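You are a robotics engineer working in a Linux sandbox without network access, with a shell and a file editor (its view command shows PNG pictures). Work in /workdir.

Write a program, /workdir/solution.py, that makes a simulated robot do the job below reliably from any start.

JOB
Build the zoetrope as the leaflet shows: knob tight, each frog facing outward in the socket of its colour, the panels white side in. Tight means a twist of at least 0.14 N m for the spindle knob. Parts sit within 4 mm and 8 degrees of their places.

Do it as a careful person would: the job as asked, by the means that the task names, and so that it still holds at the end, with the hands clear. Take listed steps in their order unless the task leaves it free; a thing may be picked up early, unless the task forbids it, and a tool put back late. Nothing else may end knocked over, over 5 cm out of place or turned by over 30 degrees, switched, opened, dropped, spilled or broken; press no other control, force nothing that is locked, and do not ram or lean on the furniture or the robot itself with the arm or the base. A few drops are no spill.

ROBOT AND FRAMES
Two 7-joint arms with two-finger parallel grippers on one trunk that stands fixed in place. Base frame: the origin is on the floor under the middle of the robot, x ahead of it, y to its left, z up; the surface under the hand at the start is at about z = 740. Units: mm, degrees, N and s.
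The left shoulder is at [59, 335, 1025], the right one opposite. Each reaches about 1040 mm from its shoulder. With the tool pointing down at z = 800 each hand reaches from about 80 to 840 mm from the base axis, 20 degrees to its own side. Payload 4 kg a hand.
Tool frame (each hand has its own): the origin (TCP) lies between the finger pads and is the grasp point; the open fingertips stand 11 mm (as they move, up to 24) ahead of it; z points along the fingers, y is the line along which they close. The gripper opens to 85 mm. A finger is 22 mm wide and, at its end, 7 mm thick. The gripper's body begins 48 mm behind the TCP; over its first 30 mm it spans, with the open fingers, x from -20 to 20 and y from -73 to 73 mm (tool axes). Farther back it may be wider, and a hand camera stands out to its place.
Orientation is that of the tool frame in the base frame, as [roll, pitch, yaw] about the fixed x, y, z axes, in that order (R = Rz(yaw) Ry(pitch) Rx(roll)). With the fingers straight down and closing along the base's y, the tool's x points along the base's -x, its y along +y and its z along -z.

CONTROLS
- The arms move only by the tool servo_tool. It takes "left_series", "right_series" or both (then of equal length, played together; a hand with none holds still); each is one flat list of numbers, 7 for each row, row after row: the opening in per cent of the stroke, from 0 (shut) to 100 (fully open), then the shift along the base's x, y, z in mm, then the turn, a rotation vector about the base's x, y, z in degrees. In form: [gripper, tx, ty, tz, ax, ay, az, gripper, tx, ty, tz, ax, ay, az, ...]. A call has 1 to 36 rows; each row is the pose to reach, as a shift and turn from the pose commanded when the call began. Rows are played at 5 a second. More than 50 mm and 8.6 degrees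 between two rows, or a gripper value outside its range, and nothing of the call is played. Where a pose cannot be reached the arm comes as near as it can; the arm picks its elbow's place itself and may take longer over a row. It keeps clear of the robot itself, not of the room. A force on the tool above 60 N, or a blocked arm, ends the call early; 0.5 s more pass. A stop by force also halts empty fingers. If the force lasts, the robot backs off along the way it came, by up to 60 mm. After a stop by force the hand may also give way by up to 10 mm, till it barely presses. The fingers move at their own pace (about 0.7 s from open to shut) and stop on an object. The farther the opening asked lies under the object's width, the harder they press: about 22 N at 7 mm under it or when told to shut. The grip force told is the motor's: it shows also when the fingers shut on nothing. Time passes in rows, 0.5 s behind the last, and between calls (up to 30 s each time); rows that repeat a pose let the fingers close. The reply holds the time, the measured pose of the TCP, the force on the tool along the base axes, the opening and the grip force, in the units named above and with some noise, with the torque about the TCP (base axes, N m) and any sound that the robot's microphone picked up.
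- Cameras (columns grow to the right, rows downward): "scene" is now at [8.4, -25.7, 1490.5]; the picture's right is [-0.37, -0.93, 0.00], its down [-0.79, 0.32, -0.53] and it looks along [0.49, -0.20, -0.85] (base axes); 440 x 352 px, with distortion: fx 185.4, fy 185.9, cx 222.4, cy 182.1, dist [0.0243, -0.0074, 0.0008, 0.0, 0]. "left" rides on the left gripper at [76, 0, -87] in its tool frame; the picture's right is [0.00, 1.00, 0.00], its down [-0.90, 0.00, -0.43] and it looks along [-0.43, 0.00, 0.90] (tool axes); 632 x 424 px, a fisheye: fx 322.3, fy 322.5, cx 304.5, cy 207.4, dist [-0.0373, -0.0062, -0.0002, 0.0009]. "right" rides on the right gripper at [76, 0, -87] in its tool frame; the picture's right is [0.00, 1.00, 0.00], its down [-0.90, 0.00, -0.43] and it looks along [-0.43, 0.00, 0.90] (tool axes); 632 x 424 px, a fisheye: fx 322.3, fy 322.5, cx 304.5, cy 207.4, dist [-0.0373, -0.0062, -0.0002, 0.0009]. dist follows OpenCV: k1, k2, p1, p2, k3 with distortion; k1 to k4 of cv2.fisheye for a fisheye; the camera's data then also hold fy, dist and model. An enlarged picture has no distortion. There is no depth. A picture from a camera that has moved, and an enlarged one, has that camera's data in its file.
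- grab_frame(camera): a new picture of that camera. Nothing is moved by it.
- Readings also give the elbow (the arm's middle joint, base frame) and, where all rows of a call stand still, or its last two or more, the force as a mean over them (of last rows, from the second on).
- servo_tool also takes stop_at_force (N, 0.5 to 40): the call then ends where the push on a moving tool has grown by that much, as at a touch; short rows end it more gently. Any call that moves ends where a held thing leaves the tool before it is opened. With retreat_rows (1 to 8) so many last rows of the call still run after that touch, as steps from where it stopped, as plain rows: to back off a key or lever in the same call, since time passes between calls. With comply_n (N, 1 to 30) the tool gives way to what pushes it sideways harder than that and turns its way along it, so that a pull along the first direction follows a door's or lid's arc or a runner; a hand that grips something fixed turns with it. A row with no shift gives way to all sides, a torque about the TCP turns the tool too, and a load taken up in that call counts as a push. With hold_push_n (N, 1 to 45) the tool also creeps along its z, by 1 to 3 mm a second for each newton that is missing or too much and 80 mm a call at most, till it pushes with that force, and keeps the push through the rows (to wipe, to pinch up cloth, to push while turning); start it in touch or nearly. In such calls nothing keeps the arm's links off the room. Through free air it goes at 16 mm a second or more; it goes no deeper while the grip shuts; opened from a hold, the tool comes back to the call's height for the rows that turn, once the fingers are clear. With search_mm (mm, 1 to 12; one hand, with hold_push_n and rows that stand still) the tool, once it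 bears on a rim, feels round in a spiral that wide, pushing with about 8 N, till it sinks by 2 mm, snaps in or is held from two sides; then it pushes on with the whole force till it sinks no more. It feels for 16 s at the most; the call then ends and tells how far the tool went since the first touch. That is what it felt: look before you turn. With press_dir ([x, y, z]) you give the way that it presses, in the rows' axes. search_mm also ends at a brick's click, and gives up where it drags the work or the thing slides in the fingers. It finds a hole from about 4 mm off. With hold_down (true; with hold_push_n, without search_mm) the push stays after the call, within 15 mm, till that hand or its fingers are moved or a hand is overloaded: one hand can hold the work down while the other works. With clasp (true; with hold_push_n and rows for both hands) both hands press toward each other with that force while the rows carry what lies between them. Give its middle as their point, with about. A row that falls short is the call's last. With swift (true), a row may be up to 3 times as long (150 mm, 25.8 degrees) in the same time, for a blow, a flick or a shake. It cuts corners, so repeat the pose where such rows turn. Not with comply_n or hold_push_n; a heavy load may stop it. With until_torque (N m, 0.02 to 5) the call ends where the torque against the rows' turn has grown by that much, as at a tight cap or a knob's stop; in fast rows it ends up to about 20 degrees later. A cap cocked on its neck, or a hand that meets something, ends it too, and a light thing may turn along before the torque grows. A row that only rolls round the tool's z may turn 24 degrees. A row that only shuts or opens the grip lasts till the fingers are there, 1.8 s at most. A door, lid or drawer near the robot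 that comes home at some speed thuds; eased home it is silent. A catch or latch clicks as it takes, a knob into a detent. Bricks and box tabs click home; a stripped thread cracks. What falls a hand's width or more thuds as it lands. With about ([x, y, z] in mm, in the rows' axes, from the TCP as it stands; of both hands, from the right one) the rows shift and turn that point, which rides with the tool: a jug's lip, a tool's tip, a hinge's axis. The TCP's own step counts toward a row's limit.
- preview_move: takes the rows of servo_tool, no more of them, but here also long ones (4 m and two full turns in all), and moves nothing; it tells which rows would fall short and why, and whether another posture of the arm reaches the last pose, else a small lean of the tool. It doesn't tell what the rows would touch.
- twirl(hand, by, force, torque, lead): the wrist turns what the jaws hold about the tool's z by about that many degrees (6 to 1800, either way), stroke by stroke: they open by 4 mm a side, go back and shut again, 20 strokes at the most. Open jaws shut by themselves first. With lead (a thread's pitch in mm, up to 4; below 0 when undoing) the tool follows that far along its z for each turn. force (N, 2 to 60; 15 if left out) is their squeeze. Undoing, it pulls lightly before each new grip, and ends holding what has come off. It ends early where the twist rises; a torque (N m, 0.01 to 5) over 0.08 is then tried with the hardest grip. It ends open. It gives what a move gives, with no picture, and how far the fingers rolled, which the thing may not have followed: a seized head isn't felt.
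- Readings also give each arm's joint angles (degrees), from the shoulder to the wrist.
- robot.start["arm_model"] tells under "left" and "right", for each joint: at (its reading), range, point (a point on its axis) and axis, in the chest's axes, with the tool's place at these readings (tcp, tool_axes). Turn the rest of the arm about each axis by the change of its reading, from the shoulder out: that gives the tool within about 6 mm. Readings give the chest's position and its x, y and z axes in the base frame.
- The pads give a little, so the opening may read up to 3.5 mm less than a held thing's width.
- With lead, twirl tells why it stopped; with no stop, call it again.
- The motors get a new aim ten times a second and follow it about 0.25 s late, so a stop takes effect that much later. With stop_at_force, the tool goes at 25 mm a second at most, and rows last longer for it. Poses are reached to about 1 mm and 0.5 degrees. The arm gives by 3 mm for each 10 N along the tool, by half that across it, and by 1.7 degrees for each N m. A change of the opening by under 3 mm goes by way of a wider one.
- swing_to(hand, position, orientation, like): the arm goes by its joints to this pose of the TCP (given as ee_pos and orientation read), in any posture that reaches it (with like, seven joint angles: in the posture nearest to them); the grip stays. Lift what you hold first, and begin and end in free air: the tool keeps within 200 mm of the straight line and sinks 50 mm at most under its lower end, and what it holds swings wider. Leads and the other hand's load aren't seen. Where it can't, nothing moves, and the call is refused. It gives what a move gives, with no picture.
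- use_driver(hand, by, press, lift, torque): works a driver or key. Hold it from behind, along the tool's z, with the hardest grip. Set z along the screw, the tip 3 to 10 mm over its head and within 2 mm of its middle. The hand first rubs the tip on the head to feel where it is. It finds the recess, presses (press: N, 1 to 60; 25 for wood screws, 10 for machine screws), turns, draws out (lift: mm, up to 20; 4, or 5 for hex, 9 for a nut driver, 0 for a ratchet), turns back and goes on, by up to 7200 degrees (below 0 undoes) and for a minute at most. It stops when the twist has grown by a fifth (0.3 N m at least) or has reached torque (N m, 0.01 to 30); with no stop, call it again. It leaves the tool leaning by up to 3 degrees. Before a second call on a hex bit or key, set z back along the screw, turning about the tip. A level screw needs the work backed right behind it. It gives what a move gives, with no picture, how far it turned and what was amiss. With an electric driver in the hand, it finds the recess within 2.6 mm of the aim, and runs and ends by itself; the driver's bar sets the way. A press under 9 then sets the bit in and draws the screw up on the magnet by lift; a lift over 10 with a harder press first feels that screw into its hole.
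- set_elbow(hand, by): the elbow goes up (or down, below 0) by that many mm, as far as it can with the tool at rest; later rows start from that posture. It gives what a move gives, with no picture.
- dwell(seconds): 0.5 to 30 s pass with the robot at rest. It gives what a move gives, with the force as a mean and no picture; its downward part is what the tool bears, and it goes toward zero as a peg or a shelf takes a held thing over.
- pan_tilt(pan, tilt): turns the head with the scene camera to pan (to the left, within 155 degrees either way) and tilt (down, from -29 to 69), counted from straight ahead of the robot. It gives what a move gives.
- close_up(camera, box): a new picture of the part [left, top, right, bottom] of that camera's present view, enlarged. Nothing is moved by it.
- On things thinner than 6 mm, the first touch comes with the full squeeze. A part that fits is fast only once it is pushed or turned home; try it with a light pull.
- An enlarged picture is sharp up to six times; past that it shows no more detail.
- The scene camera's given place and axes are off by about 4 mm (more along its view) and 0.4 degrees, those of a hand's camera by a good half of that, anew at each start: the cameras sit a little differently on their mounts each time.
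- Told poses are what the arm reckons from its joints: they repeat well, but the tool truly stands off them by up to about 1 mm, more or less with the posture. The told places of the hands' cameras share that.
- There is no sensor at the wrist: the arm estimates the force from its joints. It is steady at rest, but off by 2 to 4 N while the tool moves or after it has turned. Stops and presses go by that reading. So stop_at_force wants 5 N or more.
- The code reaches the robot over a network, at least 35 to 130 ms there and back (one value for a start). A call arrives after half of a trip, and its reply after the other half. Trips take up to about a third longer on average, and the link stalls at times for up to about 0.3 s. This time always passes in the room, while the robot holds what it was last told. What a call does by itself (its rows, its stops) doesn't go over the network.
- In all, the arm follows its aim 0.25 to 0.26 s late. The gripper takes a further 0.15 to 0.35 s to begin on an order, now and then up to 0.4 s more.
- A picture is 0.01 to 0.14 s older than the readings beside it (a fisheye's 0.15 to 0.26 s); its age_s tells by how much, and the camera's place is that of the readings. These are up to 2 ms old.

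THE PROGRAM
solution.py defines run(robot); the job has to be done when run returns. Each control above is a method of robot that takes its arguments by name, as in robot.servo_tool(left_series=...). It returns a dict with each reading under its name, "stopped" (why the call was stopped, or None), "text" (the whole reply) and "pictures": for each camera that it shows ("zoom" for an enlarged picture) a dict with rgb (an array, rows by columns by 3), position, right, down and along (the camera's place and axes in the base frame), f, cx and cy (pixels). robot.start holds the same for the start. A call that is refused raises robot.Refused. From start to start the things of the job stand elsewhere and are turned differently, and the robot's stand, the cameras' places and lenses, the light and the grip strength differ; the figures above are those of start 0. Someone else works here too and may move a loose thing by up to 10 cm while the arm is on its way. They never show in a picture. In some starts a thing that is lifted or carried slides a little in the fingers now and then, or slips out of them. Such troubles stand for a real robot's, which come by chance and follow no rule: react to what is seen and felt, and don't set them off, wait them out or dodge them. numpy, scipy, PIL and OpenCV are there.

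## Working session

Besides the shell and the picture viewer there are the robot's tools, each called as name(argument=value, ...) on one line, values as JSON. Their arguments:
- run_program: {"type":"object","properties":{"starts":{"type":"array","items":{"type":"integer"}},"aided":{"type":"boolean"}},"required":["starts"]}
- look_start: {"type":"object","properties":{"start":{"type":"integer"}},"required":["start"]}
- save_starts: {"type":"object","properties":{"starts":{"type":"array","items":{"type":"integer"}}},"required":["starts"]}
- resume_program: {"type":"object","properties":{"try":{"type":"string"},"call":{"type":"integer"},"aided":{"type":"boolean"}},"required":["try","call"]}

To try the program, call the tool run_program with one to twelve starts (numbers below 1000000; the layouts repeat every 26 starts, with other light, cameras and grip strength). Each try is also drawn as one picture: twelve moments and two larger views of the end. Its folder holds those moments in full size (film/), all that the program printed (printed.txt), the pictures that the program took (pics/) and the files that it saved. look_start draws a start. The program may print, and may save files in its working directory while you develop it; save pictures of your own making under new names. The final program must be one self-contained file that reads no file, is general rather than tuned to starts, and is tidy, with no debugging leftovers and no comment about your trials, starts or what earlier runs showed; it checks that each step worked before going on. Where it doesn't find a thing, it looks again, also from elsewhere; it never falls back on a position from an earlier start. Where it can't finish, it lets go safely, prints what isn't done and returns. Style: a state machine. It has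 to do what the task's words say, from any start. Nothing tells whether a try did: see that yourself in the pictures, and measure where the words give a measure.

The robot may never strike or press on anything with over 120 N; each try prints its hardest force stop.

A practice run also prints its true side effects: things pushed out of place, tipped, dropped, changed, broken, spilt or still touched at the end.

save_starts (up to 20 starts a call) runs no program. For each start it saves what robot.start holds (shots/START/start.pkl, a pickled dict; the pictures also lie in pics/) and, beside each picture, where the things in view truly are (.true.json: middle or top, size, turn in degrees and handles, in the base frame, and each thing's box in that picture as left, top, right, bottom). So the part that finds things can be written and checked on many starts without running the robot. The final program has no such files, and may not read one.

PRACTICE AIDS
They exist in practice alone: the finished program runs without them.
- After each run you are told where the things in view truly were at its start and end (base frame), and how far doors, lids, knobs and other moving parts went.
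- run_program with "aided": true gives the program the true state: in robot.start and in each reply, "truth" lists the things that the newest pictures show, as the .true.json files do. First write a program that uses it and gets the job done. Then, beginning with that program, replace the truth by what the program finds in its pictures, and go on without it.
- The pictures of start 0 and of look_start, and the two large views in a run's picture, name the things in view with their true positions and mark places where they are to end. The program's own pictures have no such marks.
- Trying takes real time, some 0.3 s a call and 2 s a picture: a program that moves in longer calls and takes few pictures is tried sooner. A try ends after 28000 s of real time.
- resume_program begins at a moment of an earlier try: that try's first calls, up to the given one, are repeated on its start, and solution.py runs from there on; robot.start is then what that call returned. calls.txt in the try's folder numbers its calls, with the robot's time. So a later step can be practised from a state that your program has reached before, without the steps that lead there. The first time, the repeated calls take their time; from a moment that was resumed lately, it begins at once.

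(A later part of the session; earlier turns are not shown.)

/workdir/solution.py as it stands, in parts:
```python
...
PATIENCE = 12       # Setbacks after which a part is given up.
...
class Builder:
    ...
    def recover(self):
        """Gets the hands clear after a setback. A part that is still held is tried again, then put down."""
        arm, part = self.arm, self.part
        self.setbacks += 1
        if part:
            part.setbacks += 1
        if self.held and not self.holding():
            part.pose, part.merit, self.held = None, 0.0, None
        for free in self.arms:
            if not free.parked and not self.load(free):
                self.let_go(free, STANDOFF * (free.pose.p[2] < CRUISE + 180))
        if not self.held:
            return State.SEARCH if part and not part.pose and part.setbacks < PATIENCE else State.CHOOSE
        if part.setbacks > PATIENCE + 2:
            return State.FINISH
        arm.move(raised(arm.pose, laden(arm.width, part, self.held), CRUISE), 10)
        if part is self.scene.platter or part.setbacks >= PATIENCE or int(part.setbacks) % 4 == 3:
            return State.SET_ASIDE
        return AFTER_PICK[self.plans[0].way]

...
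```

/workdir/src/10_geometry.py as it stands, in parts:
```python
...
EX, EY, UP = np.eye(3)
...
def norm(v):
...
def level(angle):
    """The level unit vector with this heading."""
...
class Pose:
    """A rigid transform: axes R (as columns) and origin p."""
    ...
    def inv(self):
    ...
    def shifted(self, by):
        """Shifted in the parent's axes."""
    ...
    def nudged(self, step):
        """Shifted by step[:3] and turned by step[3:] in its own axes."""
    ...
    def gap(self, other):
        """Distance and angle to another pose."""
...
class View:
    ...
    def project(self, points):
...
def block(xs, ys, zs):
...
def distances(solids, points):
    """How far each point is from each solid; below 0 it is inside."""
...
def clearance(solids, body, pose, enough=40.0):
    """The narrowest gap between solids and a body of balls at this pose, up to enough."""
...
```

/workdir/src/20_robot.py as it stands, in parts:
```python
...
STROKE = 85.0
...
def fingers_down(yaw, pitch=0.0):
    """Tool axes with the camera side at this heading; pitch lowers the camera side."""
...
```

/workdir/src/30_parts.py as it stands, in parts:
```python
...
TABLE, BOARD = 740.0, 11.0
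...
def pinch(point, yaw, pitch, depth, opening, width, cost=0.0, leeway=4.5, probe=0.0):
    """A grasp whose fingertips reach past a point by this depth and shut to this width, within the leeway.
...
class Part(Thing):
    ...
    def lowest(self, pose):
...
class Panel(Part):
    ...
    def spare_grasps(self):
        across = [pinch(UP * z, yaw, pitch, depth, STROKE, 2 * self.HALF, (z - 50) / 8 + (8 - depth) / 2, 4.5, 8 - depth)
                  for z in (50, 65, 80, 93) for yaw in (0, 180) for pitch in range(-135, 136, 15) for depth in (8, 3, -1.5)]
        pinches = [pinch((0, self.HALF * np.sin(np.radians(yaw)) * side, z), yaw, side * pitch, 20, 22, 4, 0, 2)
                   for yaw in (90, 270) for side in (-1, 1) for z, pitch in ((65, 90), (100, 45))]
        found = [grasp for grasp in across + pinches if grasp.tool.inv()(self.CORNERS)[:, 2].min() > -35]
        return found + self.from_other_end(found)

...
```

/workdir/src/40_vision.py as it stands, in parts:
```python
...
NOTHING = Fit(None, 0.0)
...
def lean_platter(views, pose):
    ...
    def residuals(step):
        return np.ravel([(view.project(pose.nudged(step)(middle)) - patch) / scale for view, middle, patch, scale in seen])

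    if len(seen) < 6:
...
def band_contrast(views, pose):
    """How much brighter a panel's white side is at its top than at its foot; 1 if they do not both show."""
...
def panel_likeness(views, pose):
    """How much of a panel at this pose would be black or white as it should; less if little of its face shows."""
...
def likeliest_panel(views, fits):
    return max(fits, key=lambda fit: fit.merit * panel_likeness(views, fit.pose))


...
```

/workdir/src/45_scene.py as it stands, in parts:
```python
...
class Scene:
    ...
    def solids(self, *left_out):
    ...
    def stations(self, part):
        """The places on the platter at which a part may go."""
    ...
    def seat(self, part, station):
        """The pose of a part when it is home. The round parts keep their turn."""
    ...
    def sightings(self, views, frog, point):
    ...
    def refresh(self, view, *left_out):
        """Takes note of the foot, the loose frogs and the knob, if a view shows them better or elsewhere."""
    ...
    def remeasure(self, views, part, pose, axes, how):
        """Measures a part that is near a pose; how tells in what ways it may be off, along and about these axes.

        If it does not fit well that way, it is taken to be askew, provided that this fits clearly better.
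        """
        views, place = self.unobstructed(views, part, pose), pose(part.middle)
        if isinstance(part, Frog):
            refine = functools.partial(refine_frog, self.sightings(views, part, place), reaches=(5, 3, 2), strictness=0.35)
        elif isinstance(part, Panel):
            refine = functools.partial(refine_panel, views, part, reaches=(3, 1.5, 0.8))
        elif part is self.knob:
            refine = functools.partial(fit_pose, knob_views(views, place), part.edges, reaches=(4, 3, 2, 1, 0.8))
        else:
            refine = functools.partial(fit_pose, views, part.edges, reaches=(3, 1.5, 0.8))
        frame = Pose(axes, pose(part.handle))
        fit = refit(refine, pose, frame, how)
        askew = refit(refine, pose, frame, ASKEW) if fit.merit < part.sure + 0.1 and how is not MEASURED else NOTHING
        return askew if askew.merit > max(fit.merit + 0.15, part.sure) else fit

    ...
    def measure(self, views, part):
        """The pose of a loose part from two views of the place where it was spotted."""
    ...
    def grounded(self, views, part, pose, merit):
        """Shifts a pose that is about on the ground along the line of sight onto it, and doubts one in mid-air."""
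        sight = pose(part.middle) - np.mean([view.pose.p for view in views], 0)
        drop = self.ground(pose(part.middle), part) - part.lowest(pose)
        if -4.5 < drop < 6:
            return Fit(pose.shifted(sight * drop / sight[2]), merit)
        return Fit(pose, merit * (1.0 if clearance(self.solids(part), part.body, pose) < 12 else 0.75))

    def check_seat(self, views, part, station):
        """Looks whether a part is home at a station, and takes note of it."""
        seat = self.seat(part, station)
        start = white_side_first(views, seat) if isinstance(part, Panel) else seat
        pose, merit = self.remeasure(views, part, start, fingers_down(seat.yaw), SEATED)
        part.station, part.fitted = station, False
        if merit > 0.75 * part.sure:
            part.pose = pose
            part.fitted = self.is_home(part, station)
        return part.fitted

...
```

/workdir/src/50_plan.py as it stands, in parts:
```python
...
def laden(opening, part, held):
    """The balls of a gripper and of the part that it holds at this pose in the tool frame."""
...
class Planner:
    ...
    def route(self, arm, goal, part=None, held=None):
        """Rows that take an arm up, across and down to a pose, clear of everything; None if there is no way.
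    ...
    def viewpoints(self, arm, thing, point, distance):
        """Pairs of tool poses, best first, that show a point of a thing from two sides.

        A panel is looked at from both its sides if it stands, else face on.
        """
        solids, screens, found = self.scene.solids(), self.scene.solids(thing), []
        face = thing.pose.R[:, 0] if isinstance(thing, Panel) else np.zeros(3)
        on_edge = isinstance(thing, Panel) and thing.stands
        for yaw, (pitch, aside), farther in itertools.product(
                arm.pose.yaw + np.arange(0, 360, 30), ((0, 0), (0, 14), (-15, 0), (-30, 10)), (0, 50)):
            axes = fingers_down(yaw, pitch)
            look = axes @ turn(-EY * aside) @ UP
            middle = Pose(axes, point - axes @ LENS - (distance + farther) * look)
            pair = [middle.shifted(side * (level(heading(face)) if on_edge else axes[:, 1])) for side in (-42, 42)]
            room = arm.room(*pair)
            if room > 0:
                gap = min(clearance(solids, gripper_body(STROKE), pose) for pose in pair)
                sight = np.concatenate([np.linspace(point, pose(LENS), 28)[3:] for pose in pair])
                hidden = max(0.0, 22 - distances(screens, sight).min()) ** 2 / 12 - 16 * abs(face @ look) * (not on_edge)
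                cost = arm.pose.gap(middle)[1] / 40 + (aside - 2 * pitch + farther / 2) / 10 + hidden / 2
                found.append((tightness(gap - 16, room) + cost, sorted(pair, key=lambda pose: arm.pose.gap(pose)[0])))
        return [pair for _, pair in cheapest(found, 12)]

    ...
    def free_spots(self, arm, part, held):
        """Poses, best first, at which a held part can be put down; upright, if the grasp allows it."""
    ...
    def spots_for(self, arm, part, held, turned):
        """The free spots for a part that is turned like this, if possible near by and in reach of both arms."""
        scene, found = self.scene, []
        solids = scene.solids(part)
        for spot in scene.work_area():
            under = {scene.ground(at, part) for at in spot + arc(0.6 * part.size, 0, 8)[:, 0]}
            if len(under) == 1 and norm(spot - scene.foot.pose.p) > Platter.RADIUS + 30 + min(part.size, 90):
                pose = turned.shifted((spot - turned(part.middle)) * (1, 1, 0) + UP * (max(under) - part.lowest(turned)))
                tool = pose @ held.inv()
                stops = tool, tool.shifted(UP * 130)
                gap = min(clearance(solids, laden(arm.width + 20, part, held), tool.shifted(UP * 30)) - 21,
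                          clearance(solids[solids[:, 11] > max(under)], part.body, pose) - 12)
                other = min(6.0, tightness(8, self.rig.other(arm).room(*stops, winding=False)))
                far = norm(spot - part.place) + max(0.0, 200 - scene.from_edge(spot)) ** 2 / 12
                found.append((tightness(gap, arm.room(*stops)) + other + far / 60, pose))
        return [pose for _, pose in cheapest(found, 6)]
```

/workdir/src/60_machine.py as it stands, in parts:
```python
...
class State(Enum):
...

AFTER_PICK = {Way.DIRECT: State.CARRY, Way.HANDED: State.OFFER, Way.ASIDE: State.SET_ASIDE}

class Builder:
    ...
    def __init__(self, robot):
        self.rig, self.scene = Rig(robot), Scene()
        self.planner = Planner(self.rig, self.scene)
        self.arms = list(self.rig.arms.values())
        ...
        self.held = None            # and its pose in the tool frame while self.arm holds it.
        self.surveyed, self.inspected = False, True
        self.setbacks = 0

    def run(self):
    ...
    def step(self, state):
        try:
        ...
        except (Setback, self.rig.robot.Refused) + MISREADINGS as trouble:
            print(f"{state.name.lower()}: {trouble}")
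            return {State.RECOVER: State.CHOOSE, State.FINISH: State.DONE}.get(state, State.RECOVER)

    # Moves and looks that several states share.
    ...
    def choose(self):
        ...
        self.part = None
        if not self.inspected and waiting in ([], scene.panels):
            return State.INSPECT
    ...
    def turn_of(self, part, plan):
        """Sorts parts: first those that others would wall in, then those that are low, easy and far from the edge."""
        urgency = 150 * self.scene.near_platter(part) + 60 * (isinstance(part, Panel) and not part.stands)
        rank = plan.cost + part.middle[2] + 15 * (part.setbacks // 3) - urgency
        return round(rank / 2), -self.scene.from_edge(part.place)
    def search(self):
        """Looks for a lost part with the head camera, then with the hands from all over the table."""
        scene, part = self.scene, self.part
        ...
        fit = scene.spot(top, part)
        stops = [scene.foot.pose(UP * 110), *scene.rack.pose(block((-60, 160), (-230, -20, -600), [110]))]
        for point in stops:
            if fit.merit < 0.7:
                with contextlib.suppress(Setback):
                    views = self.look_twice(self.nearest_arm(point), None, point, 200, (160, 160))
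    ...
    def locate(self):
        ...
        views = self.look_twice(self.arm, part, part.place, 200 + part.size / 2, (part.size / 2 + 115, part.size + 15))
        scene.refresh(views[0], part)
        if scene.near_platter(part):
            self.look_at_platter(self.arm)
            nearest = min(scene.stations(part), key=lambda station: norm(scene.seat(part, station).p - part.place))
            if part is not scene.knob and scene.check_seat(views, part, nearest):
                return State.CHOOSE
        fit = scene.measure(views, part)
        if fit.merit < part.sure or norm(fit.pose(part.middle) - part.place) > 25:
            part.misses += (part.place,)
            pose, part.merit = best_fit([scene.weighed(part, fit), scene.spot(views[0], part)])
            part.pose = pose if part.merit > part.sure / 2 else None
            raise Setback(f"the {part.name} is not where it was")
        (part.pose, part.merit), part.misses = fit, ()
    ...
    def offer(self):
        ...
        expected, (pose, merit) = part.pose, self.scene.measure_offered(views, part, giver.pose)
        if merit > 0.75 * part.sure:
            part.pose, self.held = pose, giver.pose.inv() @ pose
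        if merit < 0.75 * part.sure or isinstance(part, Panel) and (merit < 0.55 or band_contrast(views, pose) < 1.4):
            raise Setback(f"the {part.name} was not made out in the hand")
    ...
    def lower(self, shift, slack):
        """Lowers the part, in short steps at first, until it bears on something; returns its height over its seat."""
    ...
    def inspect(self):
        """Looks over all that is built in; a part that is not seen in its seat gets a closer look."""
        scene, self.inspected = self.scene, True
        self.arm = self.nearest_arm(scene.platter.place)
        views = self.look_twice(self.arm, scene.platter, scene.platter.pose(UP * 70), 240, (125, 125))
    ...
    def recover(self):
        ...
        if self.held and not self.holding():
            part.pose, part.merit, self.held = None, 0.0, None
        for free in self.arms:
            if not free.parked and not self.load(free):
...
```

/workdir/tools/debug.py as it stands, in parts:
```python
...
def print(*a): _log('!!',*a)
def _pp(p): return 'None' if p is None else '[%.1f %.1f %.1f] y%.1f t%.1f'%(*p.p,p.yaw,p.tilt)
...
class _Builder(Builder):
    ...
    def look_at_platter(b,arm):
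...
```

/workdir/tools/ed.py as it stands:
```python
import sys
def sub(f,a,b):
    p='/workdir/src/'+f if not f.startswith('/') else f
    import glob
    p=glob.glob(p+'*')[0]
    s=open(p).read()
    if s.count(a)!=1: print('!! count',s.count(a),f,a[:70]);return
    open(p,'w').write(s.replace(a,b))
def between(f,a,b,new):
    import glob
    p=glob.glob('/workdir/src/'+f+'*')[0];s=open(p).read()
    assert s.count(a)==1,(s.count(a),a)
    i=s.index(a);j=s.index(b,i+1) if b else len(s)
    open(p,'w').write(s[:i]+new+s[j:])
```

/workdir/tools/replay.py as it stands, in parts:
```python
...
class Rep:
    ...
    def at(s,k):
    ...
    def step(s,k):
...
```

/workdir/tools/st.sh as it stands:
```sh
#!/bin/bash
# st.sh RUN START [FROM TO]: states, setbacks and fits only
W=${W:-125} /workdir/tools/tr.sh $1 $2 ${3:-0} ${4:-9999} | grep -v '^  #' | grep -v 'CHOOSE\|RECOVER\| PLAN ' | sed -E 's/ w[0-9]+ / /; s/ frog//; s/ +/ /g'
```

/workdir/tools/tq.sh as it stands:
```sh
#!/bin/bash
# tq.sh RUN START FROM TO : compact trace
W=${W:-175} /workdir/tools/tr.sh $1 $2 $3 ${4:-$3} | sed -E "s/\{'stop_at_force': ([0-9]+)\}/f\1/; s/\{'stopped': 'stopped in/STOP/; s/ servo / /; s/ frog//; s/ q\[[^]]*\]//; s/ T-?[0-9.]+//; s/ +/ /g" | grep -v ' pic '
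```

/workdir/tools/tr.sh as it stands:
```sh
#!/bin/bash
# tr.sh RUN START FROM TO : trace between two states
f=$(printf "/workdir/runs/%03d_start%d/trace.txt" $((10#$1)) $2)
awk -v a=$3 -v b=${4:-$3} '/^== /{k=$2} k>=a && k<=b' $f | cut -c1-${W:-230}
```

```bash
cd /workdir/tools; sed -n 76,112p ../src/30_parts.py; cat > /tmp/ed1.py <<'E'
from ed import *
sub('50','tool.shifted(UP * 30)) - 21,','tool.shifted(UP * 30)) - 18,')
sub('40','''    return max(fits, key=lambda fit: fit.merit * panel_likeness(views, fit.pose))''',
'''    def likelihood(fit):
        return fit.merit * panel_likeness(views, fit.pose) * min(1.0, band_contrast(views, fit.pose))

    return max(fits, key=likelihood)''')
sub('45','''    def check_seat(self, views, part, station):
        """Looks whether a part is home at a station, and takes note of it."""''','''    def check_seat(self, views, part, station, rival=NOTHING):
        """Looks whether a part is home at a station, rather than where a rival fit has it, and takes note of it."""''')
sub('45','''        if merit > 0.75 * part.sure:
            part.pose = pose
            part.fitted = self''','''        if rival.merit > merit + 0.1:
            pose, merit = rival
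        if merit > 0.75 * part.sure:
            part.pose = pose
            part.fitted = self''')
sub('60','''        scene.refresh(views[0], part)
        if scene.near_platter(part):
            self.look_at_platter(self.arm)
            nearest = min(scene.stations(part), key=lambda station: norm(scene.seat(part, station).p - part.place))
            if part is not scene.knob and scene.check_seat(views, part, nearest):
                return State.CHOOSE
        fit = scene.measure(views, part)
        if fit.merit < part.sure or norm(fit.pose(part.middle) - part.place) > 25:
            part.misses += (part.place,)
''','''        scene.refresh(views[0], part)
        place, near_platter = part.place, scene.near_platter(part)
        if near_platter:
            self.look_at_platter(self.arm)
        fit = scene.measure(views, part)
        if near_platter and part is not scene.knob:
            nearest = min(scene.stations(part), key=lambda station: norm(scene.seat(part, station).p - place))
            if scene.check_seat(views, part, nearest, fit):
                return State.CHOOSE
        if fit.merit < part.sure or norm(fit.pose(part.middle) - place) > 25:
            part.misses += (place,)
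''')
E
PYTHONPATH=$PYTHONPATH:. python3 /tmp/ed1.py; cat drop.py; cat debug.py | head -90
```

```text
    def edges(self, pose, view):
        bearing = heading(pose.inv()(view.pose.p))
        return np.concatenate([arc(self.RADIUS, 15, 40, bearing + 180, 220), arc(22.7, self.COLLAR, 30, bearing, 240),
                               flanks(3.95, self.COLLAR, 72, bearing, 10), arc(2.0, self.SPINDLE, 10)])


class Part(Thing):
    """A thing that is built in.

    clouds are its convex pieces and body is a set of balls that fills it. All
    of it lies within size of its middle, and it is held at its handle. It goes
    into its seat along its z, by travel from where it enters; before that it is
    held off along its x by sidestep, so that the seat can be seen. A fit with at
    least the merit sure counts as having found it. misses are the places where
    it was looked for in vain, fumbles the grasps that failed, and barred the
    arms that found no way to it.
    """

    clouds = body = middle = handle = station = None
    size, travel, sidestep, sure = 0.0, 0.0, 0.0, 0.0
    merit, setbacks = 0.0, 0
    misses = fumbles = barred = ()
    fitted = False

    @property
    def place(self):
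        return self.pose(self.middle)

    @property
    def stands(self):
        return self.pose.tilt < 10

    def grasps(self):
        """The grasps, in its own frame, with which it can be built in."""
        raise NotImplementedError

_TMAX=3000
_follow0=Arm.follow;_step0=_Builder.step;_D={}
def _step(b,state):
    if not _D:
        rng=np.random.default_rng(int(abs(b.rig.robot.start['left_ee_pos'][0]*10+b.rig.robot.start['right_ee_pos'][1]*1000)))
        _D.update(rng=rng,b=b,todo=_WHAT(rng))
        _log('drops',_D['todo'])
    _D['state']=state
    return _step0(b,state)
_Builder.step=_step
def _follow(a,rows,again=True):
    b=_D.get('b')
    if b and _D['state'] is State.CARRY and b.load(a) and b.part.name in _D['todo'] and len(rows)>9:
        _D['todo'].remove(b.part.name);k=int(_D['rng'].integers(1,len(rows)));o=a.opening
        _follow0(a,rows[:k]);a.opening=a.width+6;a.play((rows[k:]+rows[-1:]*4)[:3]);a.grip(o)
        _log('!! test drop',b.part.name,_pp(a.pose));raise Setback('dropped')
    return _follow0(a,rows,again)
Arm.follow=_follow
def _WHAT(rng): return [['platter','knob','none','none'][rng.integers(4)]]+[COLOURS[i]+' frog' for i in rng.permutation(8)[:1]]+['panel %d'%(i+1) for i in rng.permutation(8)[:2]]

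# ---- development-only tracing, left out of the final build
import time as _time, pickle as _pickle, os as _os, traceback as _tb, builtins as _bi
np.set_printoptions(precision=1,suppress=True,linewidth=200)
_LOG=None;MISREADINGS=()
def _log(*a):
    if _LOG: _bi.print(*a,file=_LOG,flush=True)
    else: _bi.print(*a)
def print(*a): _log('!!',*a)
def _pp(p): return 'None' if p is None else '[%.1f %.1f %.1f] y%.1f t%.1f'%(*p.p,p.yaw,p.tilt)
class _Trace:
    def __init__(s,robot):
        s._r=robot;s.start=dict(robot.start);s.Refused=robot.Refused;s.n=0;s.t0=_time.time();s.rec=[];s.t=0
        if 'arm_model' not in s.start: s.start['arm_model']=_ARM
        s.start.setdefault('pictures',{});s.start.pop('truth',None)
        s.rec.append(('start',{},s.strip(s.start)))
    def strip(s,r): return {**r,'pictures':{c:{k:v for k,v in p.items() if k!='rgb'} for c,p in r.get('pictures',{}).items()}}
    def __getattr__(s,name):
        f=getattr(s._r,name)
        def g(**k):
            s.n+=1
            try: r=f(**k)
            except s.Refused as e:
                s.rec.append((name,k,str(e)));_log(f"  #{s.n} {name} REFUSED {e}");raise
            x=s.strip(r)
            if name not in('close_up','grab_frame'): x.pop('truth',None)
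            s.rec.append((name,k,x));r.pop('truth',None);s.t=r.get('time',s.t)
            if name in('close_up','grab_frame'): _log(f"  #{s.n} pic {k.get('camera')}");return r
            if name=='dwell': return r
            if name=='preview_move':
                if 'short' in r['text']: _log(f"  #{s.n} preview {r['text'][:200]}")
                return r
            h=k.get('hand') or ('left' if 'left_series' in k else 'right')
            ex={a:(b[:90] if isinstance(b,str) else b) for a,b in r.items() if not a.startswith(('left_','right_','chest','head','stopped in')) and 'joints allow' not in a and a not in('text','truth','pictures','time') and b is not None}
            op={a:b for a,b in k.items() if not a.endswith('series') and a not in('hand','position','like','orientation','press_dir')}
            _log(f"  #{s.n} t{r['time']} {name[:5]} {h[0]} {r[h+'_ee_pos']} {r[h+'_orientation']} F{r[h+'_contact_force']} T{r[h+'_torque'][2]} w{r[h+'_grip_width']} q{[int(v) for v in r[h+'_joint angles']]} {op or ''} {ex or ''}".replace(', ',','))
            return r
        return g
def _spy(name):
    f=globals()[name]
    def g(*a,**k):
        r=f(*a,**k)
        if name=='refit':
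            pose,fr=a[1:3];axes=fr.R;_log('    refit m%.2f d%s r%s'%(r.merit,((r.pose@pose.inv())(fr.p)-fr.p)@axes,turn_vector(r.pose.R@pose.R.T)@axes),'tip',(r.pose.p-pose.p)@axes)
        else: _log('    %s m%.2f %s'%(name,r.merit,_pp(r.pose)))
        return r
    globals()[name]=g
for _n in('refit','mount_error'): _spy(_n)
def _P(p): return None if p is None else (p.R.tolist(),p.p.tolist())
def _U(p): return None if p is None else Pose(*p)
def _snap(b):
    plain=lambda o:{k:(v.item() if isinstance(v,np.generic) else v) for k,v in vars(o).items() if isinstance(v,(int,float,bool,np.generic,type(None))) and k not in('pose','part','held')}
    return dict(things={t.name:(_P(t.pose),plain(t)) for t in b.scene.things},me=plain(b),part=b.part and b.part.name,arm=b.arm.side,held=_P(b.held),
      plans=[(float(p.cost),p.arm.side,(_P(p.grasp.tool),)+tuple(float(v) for v in p.grasp[1:]),p.station,float(p.spin),p.way.name) for p in b.plans[:12]],
      cams={c.name:_P(c.error) for c in [b.rig.head]+[a.camera for a in b.arms]},open={a.side:float(a.opening) for a in b.arms},
      casts={c.name:c.cast.tolist() for c in [b.rig.head]+[a.camera for a in b.arms]},racked={p.name:_P(p.rack_pose) for p in b.scene.panels})
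def _restore(b,s):
    for t in b.scene.things:
        p,d=s['things'][t.name];t.pose=_U(p);vars(t).update(d)
        if t.name==s['part']: b.part=t
    vars(b).update(s['me']);b.arm=b.rig.arms[s['arm']];b.held=_U(s['held'])
    b.plans=[Plan(c,b.rig.arms[a],Grasp(_U(g[0]),*(g[1:]+(4.5,)*(len(g)==4)+(0.,))[:5]),Way[d] if isinstance(d,str) else Way.DIRECT,st,sp) for c,a,g,st,sp,d in s['plans']]
    for c in [b.rig.head]+[a.camera for a in b.arms]: c.error=_U(s['cams'][c.name])
    for a in b.arms: a.opening=s['open'][a.side]
    for c in [b.rig.head]+[a.camera for a in b.arms]: c.cast=np.array(s.get('casts',{}).get(c.name,(1.11,1,.87)))
    for p,sl in zip(b.scene.panels,Rack.SLOTS): p.rack_pose=b.scene.rack.pose and b.scene.rack.pose@sl
class _Builder(Builder):
    snaps=[];events=[];stop=None
    def step(b,state):
        tr=b.rig.robot;b.snaps.append((state.name,tr.n,_snap(b)))
        _log(f"== {len(b.snaps)-1} {state.name} {b.part.name if b.part else ''} {b.arm.side} t{tr.t} w{_time.time()-tr.t0:.0f}",_pp(b.part.pose)+' m%.2f'%b.part.merit if b.part else '',
             'c%.1f st%s spin%s'%(b.plans[0].cost,b.plans[0].station,b.plans[0].spin) if b.plans and state.name in('PICK','SPIN','INSERT') else '')
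        if b.stop and b.stop(state): return State.DONE
        try: n=super().step(state)
        except Exception: _log(_tb.format_exc());b.events.append('CRASH '+state.name);return State.DONE
        if n is State.RECOVER: b.events.append(state.name[:4].lower()+':'+(b.part.name.replace(' frog','').replace('anel ','') if b.part else ''))
        if tr.t>_TMAX: b.events.append('TIMEOUT');return State.DONE
        return n
    def look_at_platter(b,arm):
        o=b.scene.platter.pose;super().look_at_platter(arm);n=b.scene.platter.pose;_log('    platter',_pp(n),'d',n.p-o.p,'%.1f'%wrap(n.yaw-o.yaw))
    def measure_foot(b,arm):
        r=super().measure_foot(arm);_log('    foot',_pp(b.scene.foot.pose));return r
    def twist(b,arm):
        r=super().twist(arm);_log('    twist %.2f grip %s'%(r,max(x[2].get(arm.side+'_finger_force',0) for x in b.rig.robot.rec[-30:] if isinstance(x[2],dict))));return r
_TMAX=2400;_RESUME=None;_STOP=None
def run(robot):
    global _LOG
    _LOG=open('trace.txt','w');tr=_Trace(robot);b=_Builder(tr)
    if _STOP: b.stop=lambda st:_STOP(b,st)
    try:
```

```bash
cd /workdir/tools; cat > /tmp/ed1.py <<'E'
from ed import *
sub('45','''        if rival.merit > merit + 0.1:
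            pose, merit = rival
        if merit > 0.75 * part.sure:
''','''        elsewhere = rival.merit > merit + 0.1 and np.greater(rival.pose.gap(pose), (8, 12)).any()
        if merit > 0.75 * part.sure and not elsewhere:
''')
sub('30','''    it was looked for in vain, fumbles the grasps that failed, and barred the
    arms that found no way to it.
''','''    it was looked for in vain, falls those where it left the hand, fumbles the
    grasps that failed, and barred the arms that found no way to it.
''')
sub('30','misses = fumbles = barred = ()','misses = falls = fumbles = barred = ()')
sub('60','''AFTER_PICK = {''','''LOOKING = {State.PREPARE, State.SURVEY, State.CHOOSE, State.SEARCH, State.LOCATE, State.PLAN, State.INSPECT}
AFTER_PICK = {''')
sub('60','''        self.surveyed, self.inspected = False, True
        self.setbacks = 0
''','''        self.surveyed = False
        self.inspected = True       # Nothing has been built in since the last inspection.
        self.shaken = False         # A mishap since then may have knocked something that is built in.
        self.setbacks = 0
''')
sub('60','''            print(f"{state.name.lower()}: {trouble}")
''','''            print(f"{state.name.lower()}: {trouble}")
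            self.shaken |= state not in LOOKING and self.scene.knob.fitted
''')
sub('60','''        if not self.inspected and waiting in ([], scene.panels):''','''        if self.shaken or (not self.inspected and waiting in ([], scene.panels)):''')
sub('60','''        scene, self.inspected = self.scene, True
''','''        scene, self.inspected, self.shaken = self.scene, True, False
''')
sub('60','''        """Sorts parts: first those that others would wall in, then those that are low, easy and far from the edge."""
        urgency = 150 * self.scene.near_platter(part) + 60 * (isinstance(part, Panel) and not part.stands)
''','''        """Sorts parts: first those that may be in the way, then those that are low, easy and far from the edge."""
        urgency = 150 * self.scene.near_platter(part) + 100 * bool(part.falls)
''')
sub('60','''        stops = [scene.foot.pose(UP * 110), *scene.rack.pose(block((-60, 160), (-230, -20, -600), [110]))]
        for point in stops:
            if fit.merit < 0.7:
''','''        stops = [*part.falls[-1:], scene.foot.pose.p, *scene.rack.pose(block((-60, 160), (-230, -20, -600), [0]))]
        for x, y, _ in stops:
            point = np.array([x, y, TABLE + 110]) + 30 * level(137 * part.setbacks)
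            if fit.merit < 0.7:
''')
sub('60','''            part.pose, part.merit, self.held = None, 0.0, None
''','''            part.falls += (arm.pose.p,)
            part.pose, part.merit, self.held = None, 0.0, None
''')
sub('60','''        """Looks for a lost part with the head camera, then with the hands from all over the table."""''','''        """Looks for a lost part with the head camera, then with the hands: where it fell, and all over the table."""''')
E
PYTHONPATH=$PYTHONPATH:. python3 /tmp/ed1.py; ./st.sh 25 90 153 160 | cut -c1-200; ./tq.sh 25 90 123 124 | cut -c1-200 | head;  ./tq.sh 25 100 135 136 | cut -c1-200 | head
```

```text
== 153 CARRY panel 6 left t1558.3 [611.7 309.2 751.2] y0.0 t0.2 m0.90 
!! test drop panel 6 [501.8 33.8 952.7] y63.2 t179.6
!! carry: dropped
== 155 SEARCH panel 6 left t1566.0 None m0.00 
== 157 LOCATE panel 6 right t1697.8 [719.1 -342.0 772.4] y175.2 t84.3 m0.43 
!! locate: the panel 6 is not where it was
== 160 LOCATE panel 7 left t1731.9 [647.6 309.4 751.0] y0.9 t0.0 m0.00 
 refit m0.95 d[ 1.6 0.1 -0.4] r[ 0. -0.1 -0.8] tip [ 1.7 0.2 -0.4]
== 123 CARRY panel 5 left t1259.6 w1976 [573.4 308.7 751.2] y0.0 t0.3 m0.89 
 #593 t1263.0 l [559.6,77.4,952.7] [-179.9,0.1,25.2] F[0.4,0.2,0.6] w0.0 STOP row 14 (left hand): the held thing left 
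!! carry: the left arm stopped in row 14 (left hand): the held thing left the tool; the commanded pose is now the measured one
== 124 RECOVER panel 5 left t1263.0 w1979 [573.4 308.7 751.2] y0.0 t0.3 m0.89 
 #594 t1264.8 l [560.8,79.9,1003.3] [-179.9,-0.1,25.4] F[1.1,2.1,1.0] w0.0 
 #595 t1265.8 l [559.7,77.3,1002.7] [-179.7,0.2,25.1] F[2.0,1.6,1.1] w0.0 
== 135 CARRY panel 2 left t1429.6 w2225 [409.1 309.2 751.1] y-0.2 t0.7 m0.86 
 #728 t1436.2 l [591.8,9.5,1001.3] [-177.1,-9.2,-72.0] F[-0.5,-0.3,1.6] w4.0 
 #729 t1437.9 l [586.5,-51.1,997.2] [-171.7,-4.6,-104.0] F[-1.6,-1.8,0.6] w0.0 STOP row 6 (left hand): the held thin
!! carry: the left arm stopped in row 6 (left hand): the held thing left the tool; the commanded pose is now the measured one
== 136 RECOVER panel 2 left t1437.9 w2233 [409.1 309.2 751.1] y-0.2 t0.7 m0.86 
 #730 t1439.9 l [581.2,-44.3,1048.6] [-171.6,-4.7,-103.8] F[0.6,-1.4,1.5] w0.0 
 #731 t1440.8 l [581.0,-45.5,1046.4] [-171.6,-4.7,-103.8] F[-0.8,-0.7,1.0] w0.0 
```

```bash
cd /workdir/tools; cat > /tmp/ed1.py <<'E'
from ed import *
sub('60','''        if self.shaken or (not self.inspected and waiting in ([], scene.panels)):''','''        uncovered = all(part.pose and not scene.near_platter(part) for part in waiting)
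        if (self.shaken and uncovered) or (not self.inspected and waiting in ([], scene.panels)):''')
sub('60','''100 * bool(part.falls)''','''100 * bool(part.falls) * (part.setbacks < PATIENCE / 2)''')
sub('60','''if part and not part.pose and part.setbacks < PATIENCE else State.CHOOSE''','''if part and not part.pose and part.setbacks < PATIENCE / 2 else State.CHOOSE''')
E
PYTHONPATH=$PYTHONPATH:. python3 /tmp/ed1.py; cat exp.sh final.sh; cd ..; tools/final.sh; awk 'length>120{print FILENAME": "FNR": "length}' src/*; python3 -m pyflakes solution.py 2>&1 | head; python3 -m pycodestyle --max-line-length=120 solution.py 2>&1 | head -5
```

```text
#!/bin/bash
# builds solution.py from src + tracing + the experiment on stdin
cd /workdir; (for f in src/*.py; do cat $f; echo; echo; done; cat tools/debug.py; cat) > solution.py; python3 -m py_compile solution.py
#!/bin/bash
cd /workdir; python3 - <<'P'
import glob
open('solution.py','w').write('\n\n\n'.join(open(f).read().strip('\n') for f in sorted(glob.glob('src/*.py')))+'\n')
P
python3 -m py_compile solution.py; wc -l solution.py
2780 solution.py
src/30_parts.py: 313: 121
src/30_parts.py: 314: 124
src/40_vision.py: 99: 123
src/45_scene.py: 198: 123
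src/50_plan.py: 110: 121
src/50_plan.py: 294: 121
python3.13: No module named pyflakes
python3.13: No module named pycodestyle
```

```bash
cd /workdir/tools; cat > /tmp/ed1.py <<'E'
from ed import *
sub('30','''        across = [pinch(UP * z, yaw, pitch, depth, STROKE, 2 * self.HALF, (z - 50) / 8 + (8 - depth) / 2, 4.5, 8 - depth)
                  for z in (50, 65, 80, 93) for yaw in (0, 180) for pitch in range(-135, 136, 15) for depth in (8, 3, -1.5)]
''','''        choices = itertools.product((50, 65, 80, 93), (0, 180), range(-135, 136, 15), (0, 5, 9.5))
        across = [pinch(UP * z, yaw, pitch, 8 - probe, STROKE, 2 * self.HALF, (z - 50) / 8 + probe / 2, probe=probe)
                  for z, yaw, pitch, probe in choices]
''')
sub('40','''        return np.ravel([(view.project(pose.nudged(step)(middle)) - patch) / scale for view, middle, patch, scale in seen])
''','''        nudged = pose.nudged(step)
        return np.ravel([(view.project(nudged(middle)) - patch) / scale for view, middle, patch, scale in seen])
''')
sub('45','''            refine = functools.partial(refine_frog, self.sightings(views, part, place), reaches=(5, 3, 2), strictness=0.35)
''','''            sightings = self.sightings(views, part, place)
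            refine = functools.partial(refine_frog, sightings, reaches=(5, 3, 2), strictness=0.35)
''')
sub('50','''                hidden = max(0.0, 22 - distances(screens, sight).min()) ** 2 / 12 - 16 * abs(face @ look) * (not on_edge)
                cost = arm.pose.gap(middle)[1] / 40 + (aside - 2 * pitch + farther / 2) / 10 + hidden / 2
''','''                hidden = max(0.0, 22 - distances(screens, sight).min()) ** 2 / 24 - 8 * abs(face @ look) * (not on_edge)
                cost = arm.pose.gap(middle)[1] / 40 + (aside - 2 * pitch + farther / 2) / 10 + hidden
''')
sub('50','''                pose = turned.shifted((spot - turned(part.middle)) * (1, 1, 0) + UP * (max(under) - part.lowest(turned)))
''','''                pose = turned.shifted(np.r_[(spot - turned(part.middle))[:2], max(under) - part.lowest(turned)])
''')
E
PYTHONPATH=$PYTHONPATH:. python3 /tmp/ed1.py; cd ..; awk 'length>120{print FILENAME": "FNR": "length}' src/*; head -20 tools/sim.py; head -30 tools/rerun.py
```

```text
"""own little drop model, built from the solution's own solids: gives plausible rest poses for dropped parts"""
from replay import *
import mujoco,lib,io
lib._LOG=io.StringIO()
def q(R): x=Rotation.from_matrix(R).as_quat();return [x[3],*x[:3]]
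def J(v): return ' '.join('%.6f'%a for a in np.ravel(v))
def model(scene,part):
    g=[]
    x,y,_=scene.rack.pose.p
    S=np.r_[solid((x-205,x+490),(y-995,y+205),(TABLE-100,TABLE)),scene.solids(part)[1:]]
    for s in S:
        R=s[:9].reshape(3,3);h=s[12:15]/1e3
        if s[15]>=s[12]-1e-6 and s[15]>0: g.append(f'<geom type="cylinder" size="{h[0]} {h[2]}" pos="{J(s[9:12]/1e3)}" quat="{J(q(R))}"/>')
        else: g.append(f'<geom type="box" size="{J(h)}" pos="{J(s[9:12]/1e3)}" quat="{J(q(R))}"/>')
    clouds=part.clouds
    meshes=''.join(f'<mesh name="m{i}" vertex="{J(c[::1+len(c)//130]/1e3)}"/>' for i,c in enumerate(clouds))
    body=''.join(f'<geom type="mesh" mesh="m{i}"/>' for i in range(len(clouds)))
    if isinstance(part,Panel): meshes='';body='<geom type="box" size=".002 .038 .05" pos="0 0 .05"/>'
    return mujoco.MjModel.from_xml_string(f'<mujoco><option timestep="0.0005" cone="elliptic"/><default><geom friction="0.6 0.002 0.0002" condim="6" solref="0.003 0.6"/></default><asset>{meshes}</asset><worldbody>{"".join(g)}<body><freejoint/>{body}</body></worldbody></mujoco>')
def drop(m,pose,vel,rng):
"""rerun.py RUN STARTS(comma) STATES(comma) PARTREGEX : replays states offline and prints old and new merits"""
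from replay import *
from replay import _pp
import re,lib,io
from multiprocessing import Pool
run=int(sys.argv[1])
def one(start):
    R=Rep(run,start);out=[];old=re.split(r'(?m)^== ',open(R.dir+'/trace.txt').read())[1:]
    for k,(name,n,sn) in enumerate(R.snaps[:-1]):
        if name in sys.argv[3].split(',') and re.search(sys.argv[4],sn['part'] or ''):
            lib._LOG=io.StringIO();b,r=R.step(k);t=lib._LOG.getvalue();f=lambda t:' '.join(re.findall(r'refit m(\S+)',t))
            nx=R.snaps[k+1][2]['things'].get(sn['part'])
            out.append('%d/%d %s %s | %s -> %s'%(start,k,name[:4],(sn['part'] or '').replace(' frog',''),f(old[k]),f(t) if not os.environ.get('D') else ' '.join(re.findall(r'refit (.*) tip',t)))+(' | m%.2f -> %.2f %s'%(nx[1].get('merit',0),b.part.merit,_pp(b.part.pose)) if name=='LOCATE' else ''))
    return out
for o in Pool(2).imap(one,map(int,sys.argv[2].split(','))): print('\n'.join(o))
```

```bash
cd /workdir/tools; cat > /tmp/e.py <<'E'
from replay import *; import lib; from lib import _pp,_U; lib._log=lambda *a:None
import time
for run,st,ks in ((25,92,(1,2,3,4,5,6,7,8,9,10,11,12,13,14,15,16,17,18,19,20,22,23,24,25,108,109,110,111,137,143,159,222,224)),(25,90,(207,))):
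    R=Rep(run,st)
    for k in ks:
        t=time.time(); b,r=R.step(k); print(st,k,R.snaps[k][0],'->',r,'| was',R.snaps[k+1][0],b.part and b.part.name,b.part and _pp(b.part.pose),b.part and round(b.part.merit,2),round(time.time()-t,1))
E
PYTHONPATH=$PYTHONPATH:. python3 /tmp/e.py
```

```text
92 1 SURVEY -> State.CHOOSE | was CHOOSE None None None 23.6
92 2 CHOOSE -> State.LOCATE | was LOCATE platter [457.9 -460.1 751.0] y72.0 t0.0 0.0 0.1
92 3 LOCATE -> State.PLAN | was PLAN platter [458.4 -462.2 751.4] y72.4 t0.2 0.88 10.0
92 4 PLAN -> State.PICK | was PICK platter [458.4 -462.2 751.4] y72.4 t0.2 0.88 0.1
92 5 PICK -> State.CARRY | was CARRY platter [458.7 -462.5 751.5] y72.4 t0.2 0.88 0.3
92 6 CARRY -> State.INSERT | was INSERT platter [544.1 -106.3 836.9] y72.8 t0.1 0.88 2.3
92 7 INSERT -> State.RELEASE | was RELEASE platter [544.3 -105.8 772.5] y72.8 t0.1 0.88 0.0
92 8 RELEASE -> State.CHOOSE | was CHOOSE platter [544.4 -105.9 772.3] y72.8 t0.0 0.88 0.1
92 9 CHOOSE -> State.LOCATE | was LOCATE knob [395.3 -150.7 740.0] y0.0 t0.0 0.76 0.2
92 10 LOCATE -> State.PLAN | was PLAN knob [395.2 -150.8 739.6] y0.0 t0.0 0.75 2.1
92 11 PLAN -> State.PICK | was PICK knob [395.3 -150.8 739.6] y0.0 t0.0 0.72 0.2
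92 12 PICK -> State.CARRY | was CARRY knob [395.2 -151.3 739.6] y-0.1 t0.0 0.72 0.5
92 13 CARRY -> State.INSERT | was INSERT knob [544.8 -106.0 837.0] y0.1 t1.0 0.72 3.0
92 14 INSERT -> State.TIGHTEN | was TIGHTEN knob [544.6 -105.8 819.8] y0.1 t0.4 0.72 0.0
92 15 TIGHTEN -> end at servo_tool | was RELEASE knob [544.5 -106.1 814.7] y-2.3 t0.5 0.72 1.2
92 16 RELEASE -> State.CHOOSE | was CHOOSE knob [543.8 -105.1 813.5] y-0.6 t0.0 0.72 0.9
92 17 CHOOSE -> State.LOCATE | was LOCATE pink frog [525.6 59.2 740.0] y-32.4 t0.0 0.9 1.2
92 18 LOCATE -> State.PLAN | was PLAN pink frog [525.8 59.7 740.0] y-31.5 t0.0 0.94 3.1
92 19 PLAN -> State.PICK | was PICK pink frog [525.8 59.7 740.0] y-31.5 t0.0 0.94 0.2
92 20 PICK -> State.CARRY | was CARRY pink frog [524.9 59.8 740.0] y-31.7 t0.1 0.94 0.5
92 22 RECOVER -> State.SEARCH | was SEARCH pink frog None 0.0 0.0
92 23 SEARCH -> State.CHOOSE | was CHOOSE pink frog [522.3 -42.4 806.6] y-34.7 t73.9 0.92 3.9
92 24 CHOOSE -> State.LOCATE | was LOCATE pink frog [522.3 -42.4 806.6] y-34.7 t73.9 0.92 1.8
92 25 LOCATE -> State.PLAN | was PLAN pink frog [540.1 -43.5 782.5] y-32.0 t65.7 0.98 7.2
92 108 RECOVER -> State.SEARCH | was SEARCH panel 6 None 0.0 0.0
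92 109 SEARCH -> State.CHOOSE | was CHOOSE panel 6 [432.8 -161.1 735.5] y29.1 t9.3 0.64 89.9
92 110 CHOOSE -> State.LOCATE | was LOCATE panel 6 [432.8 -161.1 735.5] y29.1 t9.3 0.64 0.5
92 111 LOCATE -> State.PLAN | was CHOOSE panel 6 [431.7 -166.8 731.7] y27.6 t8.1 0.76 5.2
92 137 OFFER -> State.RECOVER | was RECOVER panel 3 [539.2 185.7 932.5] y170.0 t90.3 0.89 8.5
92 143 LOCATE -> State.RECOVER | was RECOVER panel 3 [483.0 -385.3 753.4] y44.8 t89.5 0.9 6.1
92 159 CHOOSE -> State.LOCATE | was LOCATE panel 2 [414.9 321.5 751.2] y-0.8 t1.1 0.81 0.2
92 222 INSPECT -> State.CHOOSE | was CHOOSE None None None 21.2
92 224 LOCATE -> State.RECOVER | was RECOVER purple frog [616.3 -101.8 793.3] y62.4 t91.8 0.93 12.3
90 207 SET_ASIDE -> State.RECOVER | was RECOVER panel 1 [539.7 29.1 970.1] y-90.1 t135.1 0.95 2.5
```

```bash
cd /workdir/tools; cat > /tmp/e.py <<'E'
from replay import *; import lib; from lib import _pp,_U; lib._log=lambda *a:None
R=Rep(25,90)
for k in (207,):
    b,st=R.at(k); p=b.part; a=b.arm
    p.pose=a.pose@b.held
    axes=fingers_down(a.pose.yaw)@b.held.R
    t=Pose(axes); pose=t.shifted((400,-300,740-p.lowest(t))); tool=pose@b.held.inv()
    print(_pp(pose),_pp(tool),a.width, tool(laden(a.width+20,p,b.held)[:,:3])[:,2].min())
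    print(clearance(b.scene.solids(p)[:1], laden(a.width + 20, p, b.held), tool.shifted(UP * 30)))
    sp=b.planner.free_spots(a,p,b.held); print([_pp(s) for s in sp])
    for s in sp:
        t=s@b.held.inv(); r=b.planner.route(a,t.shifted(UP*40),p,b.held); print(_pp(t),r and len(r))
lib._log=print
R.step(207)
E
PYTHONPATH=$PYTHONPATH:. python3 /tmp/e.py
```

```text
[400.0 -300.0 741.9] y89.8 t74.9 [400.2 -253.4 767.5] y89.8 t180.0 76.1 743.237012459799
28.23701245979896
[]
!! set_aside: the left arm finds no way
```

```bash
cd /workdir; sed -i 's/if -4.5 < drop < 6:/if -4.5 < drop < 9:/' src/45_scene.py; mkdir -p backup/src_026; cp src/* backup/src_026/; tools/exp.sh < tools/drop.py; df -h /workdir | tail -1; du -sh runs
```

```text
/dev/vda        252G   11G   71G  13% /
7.3G	runs
```

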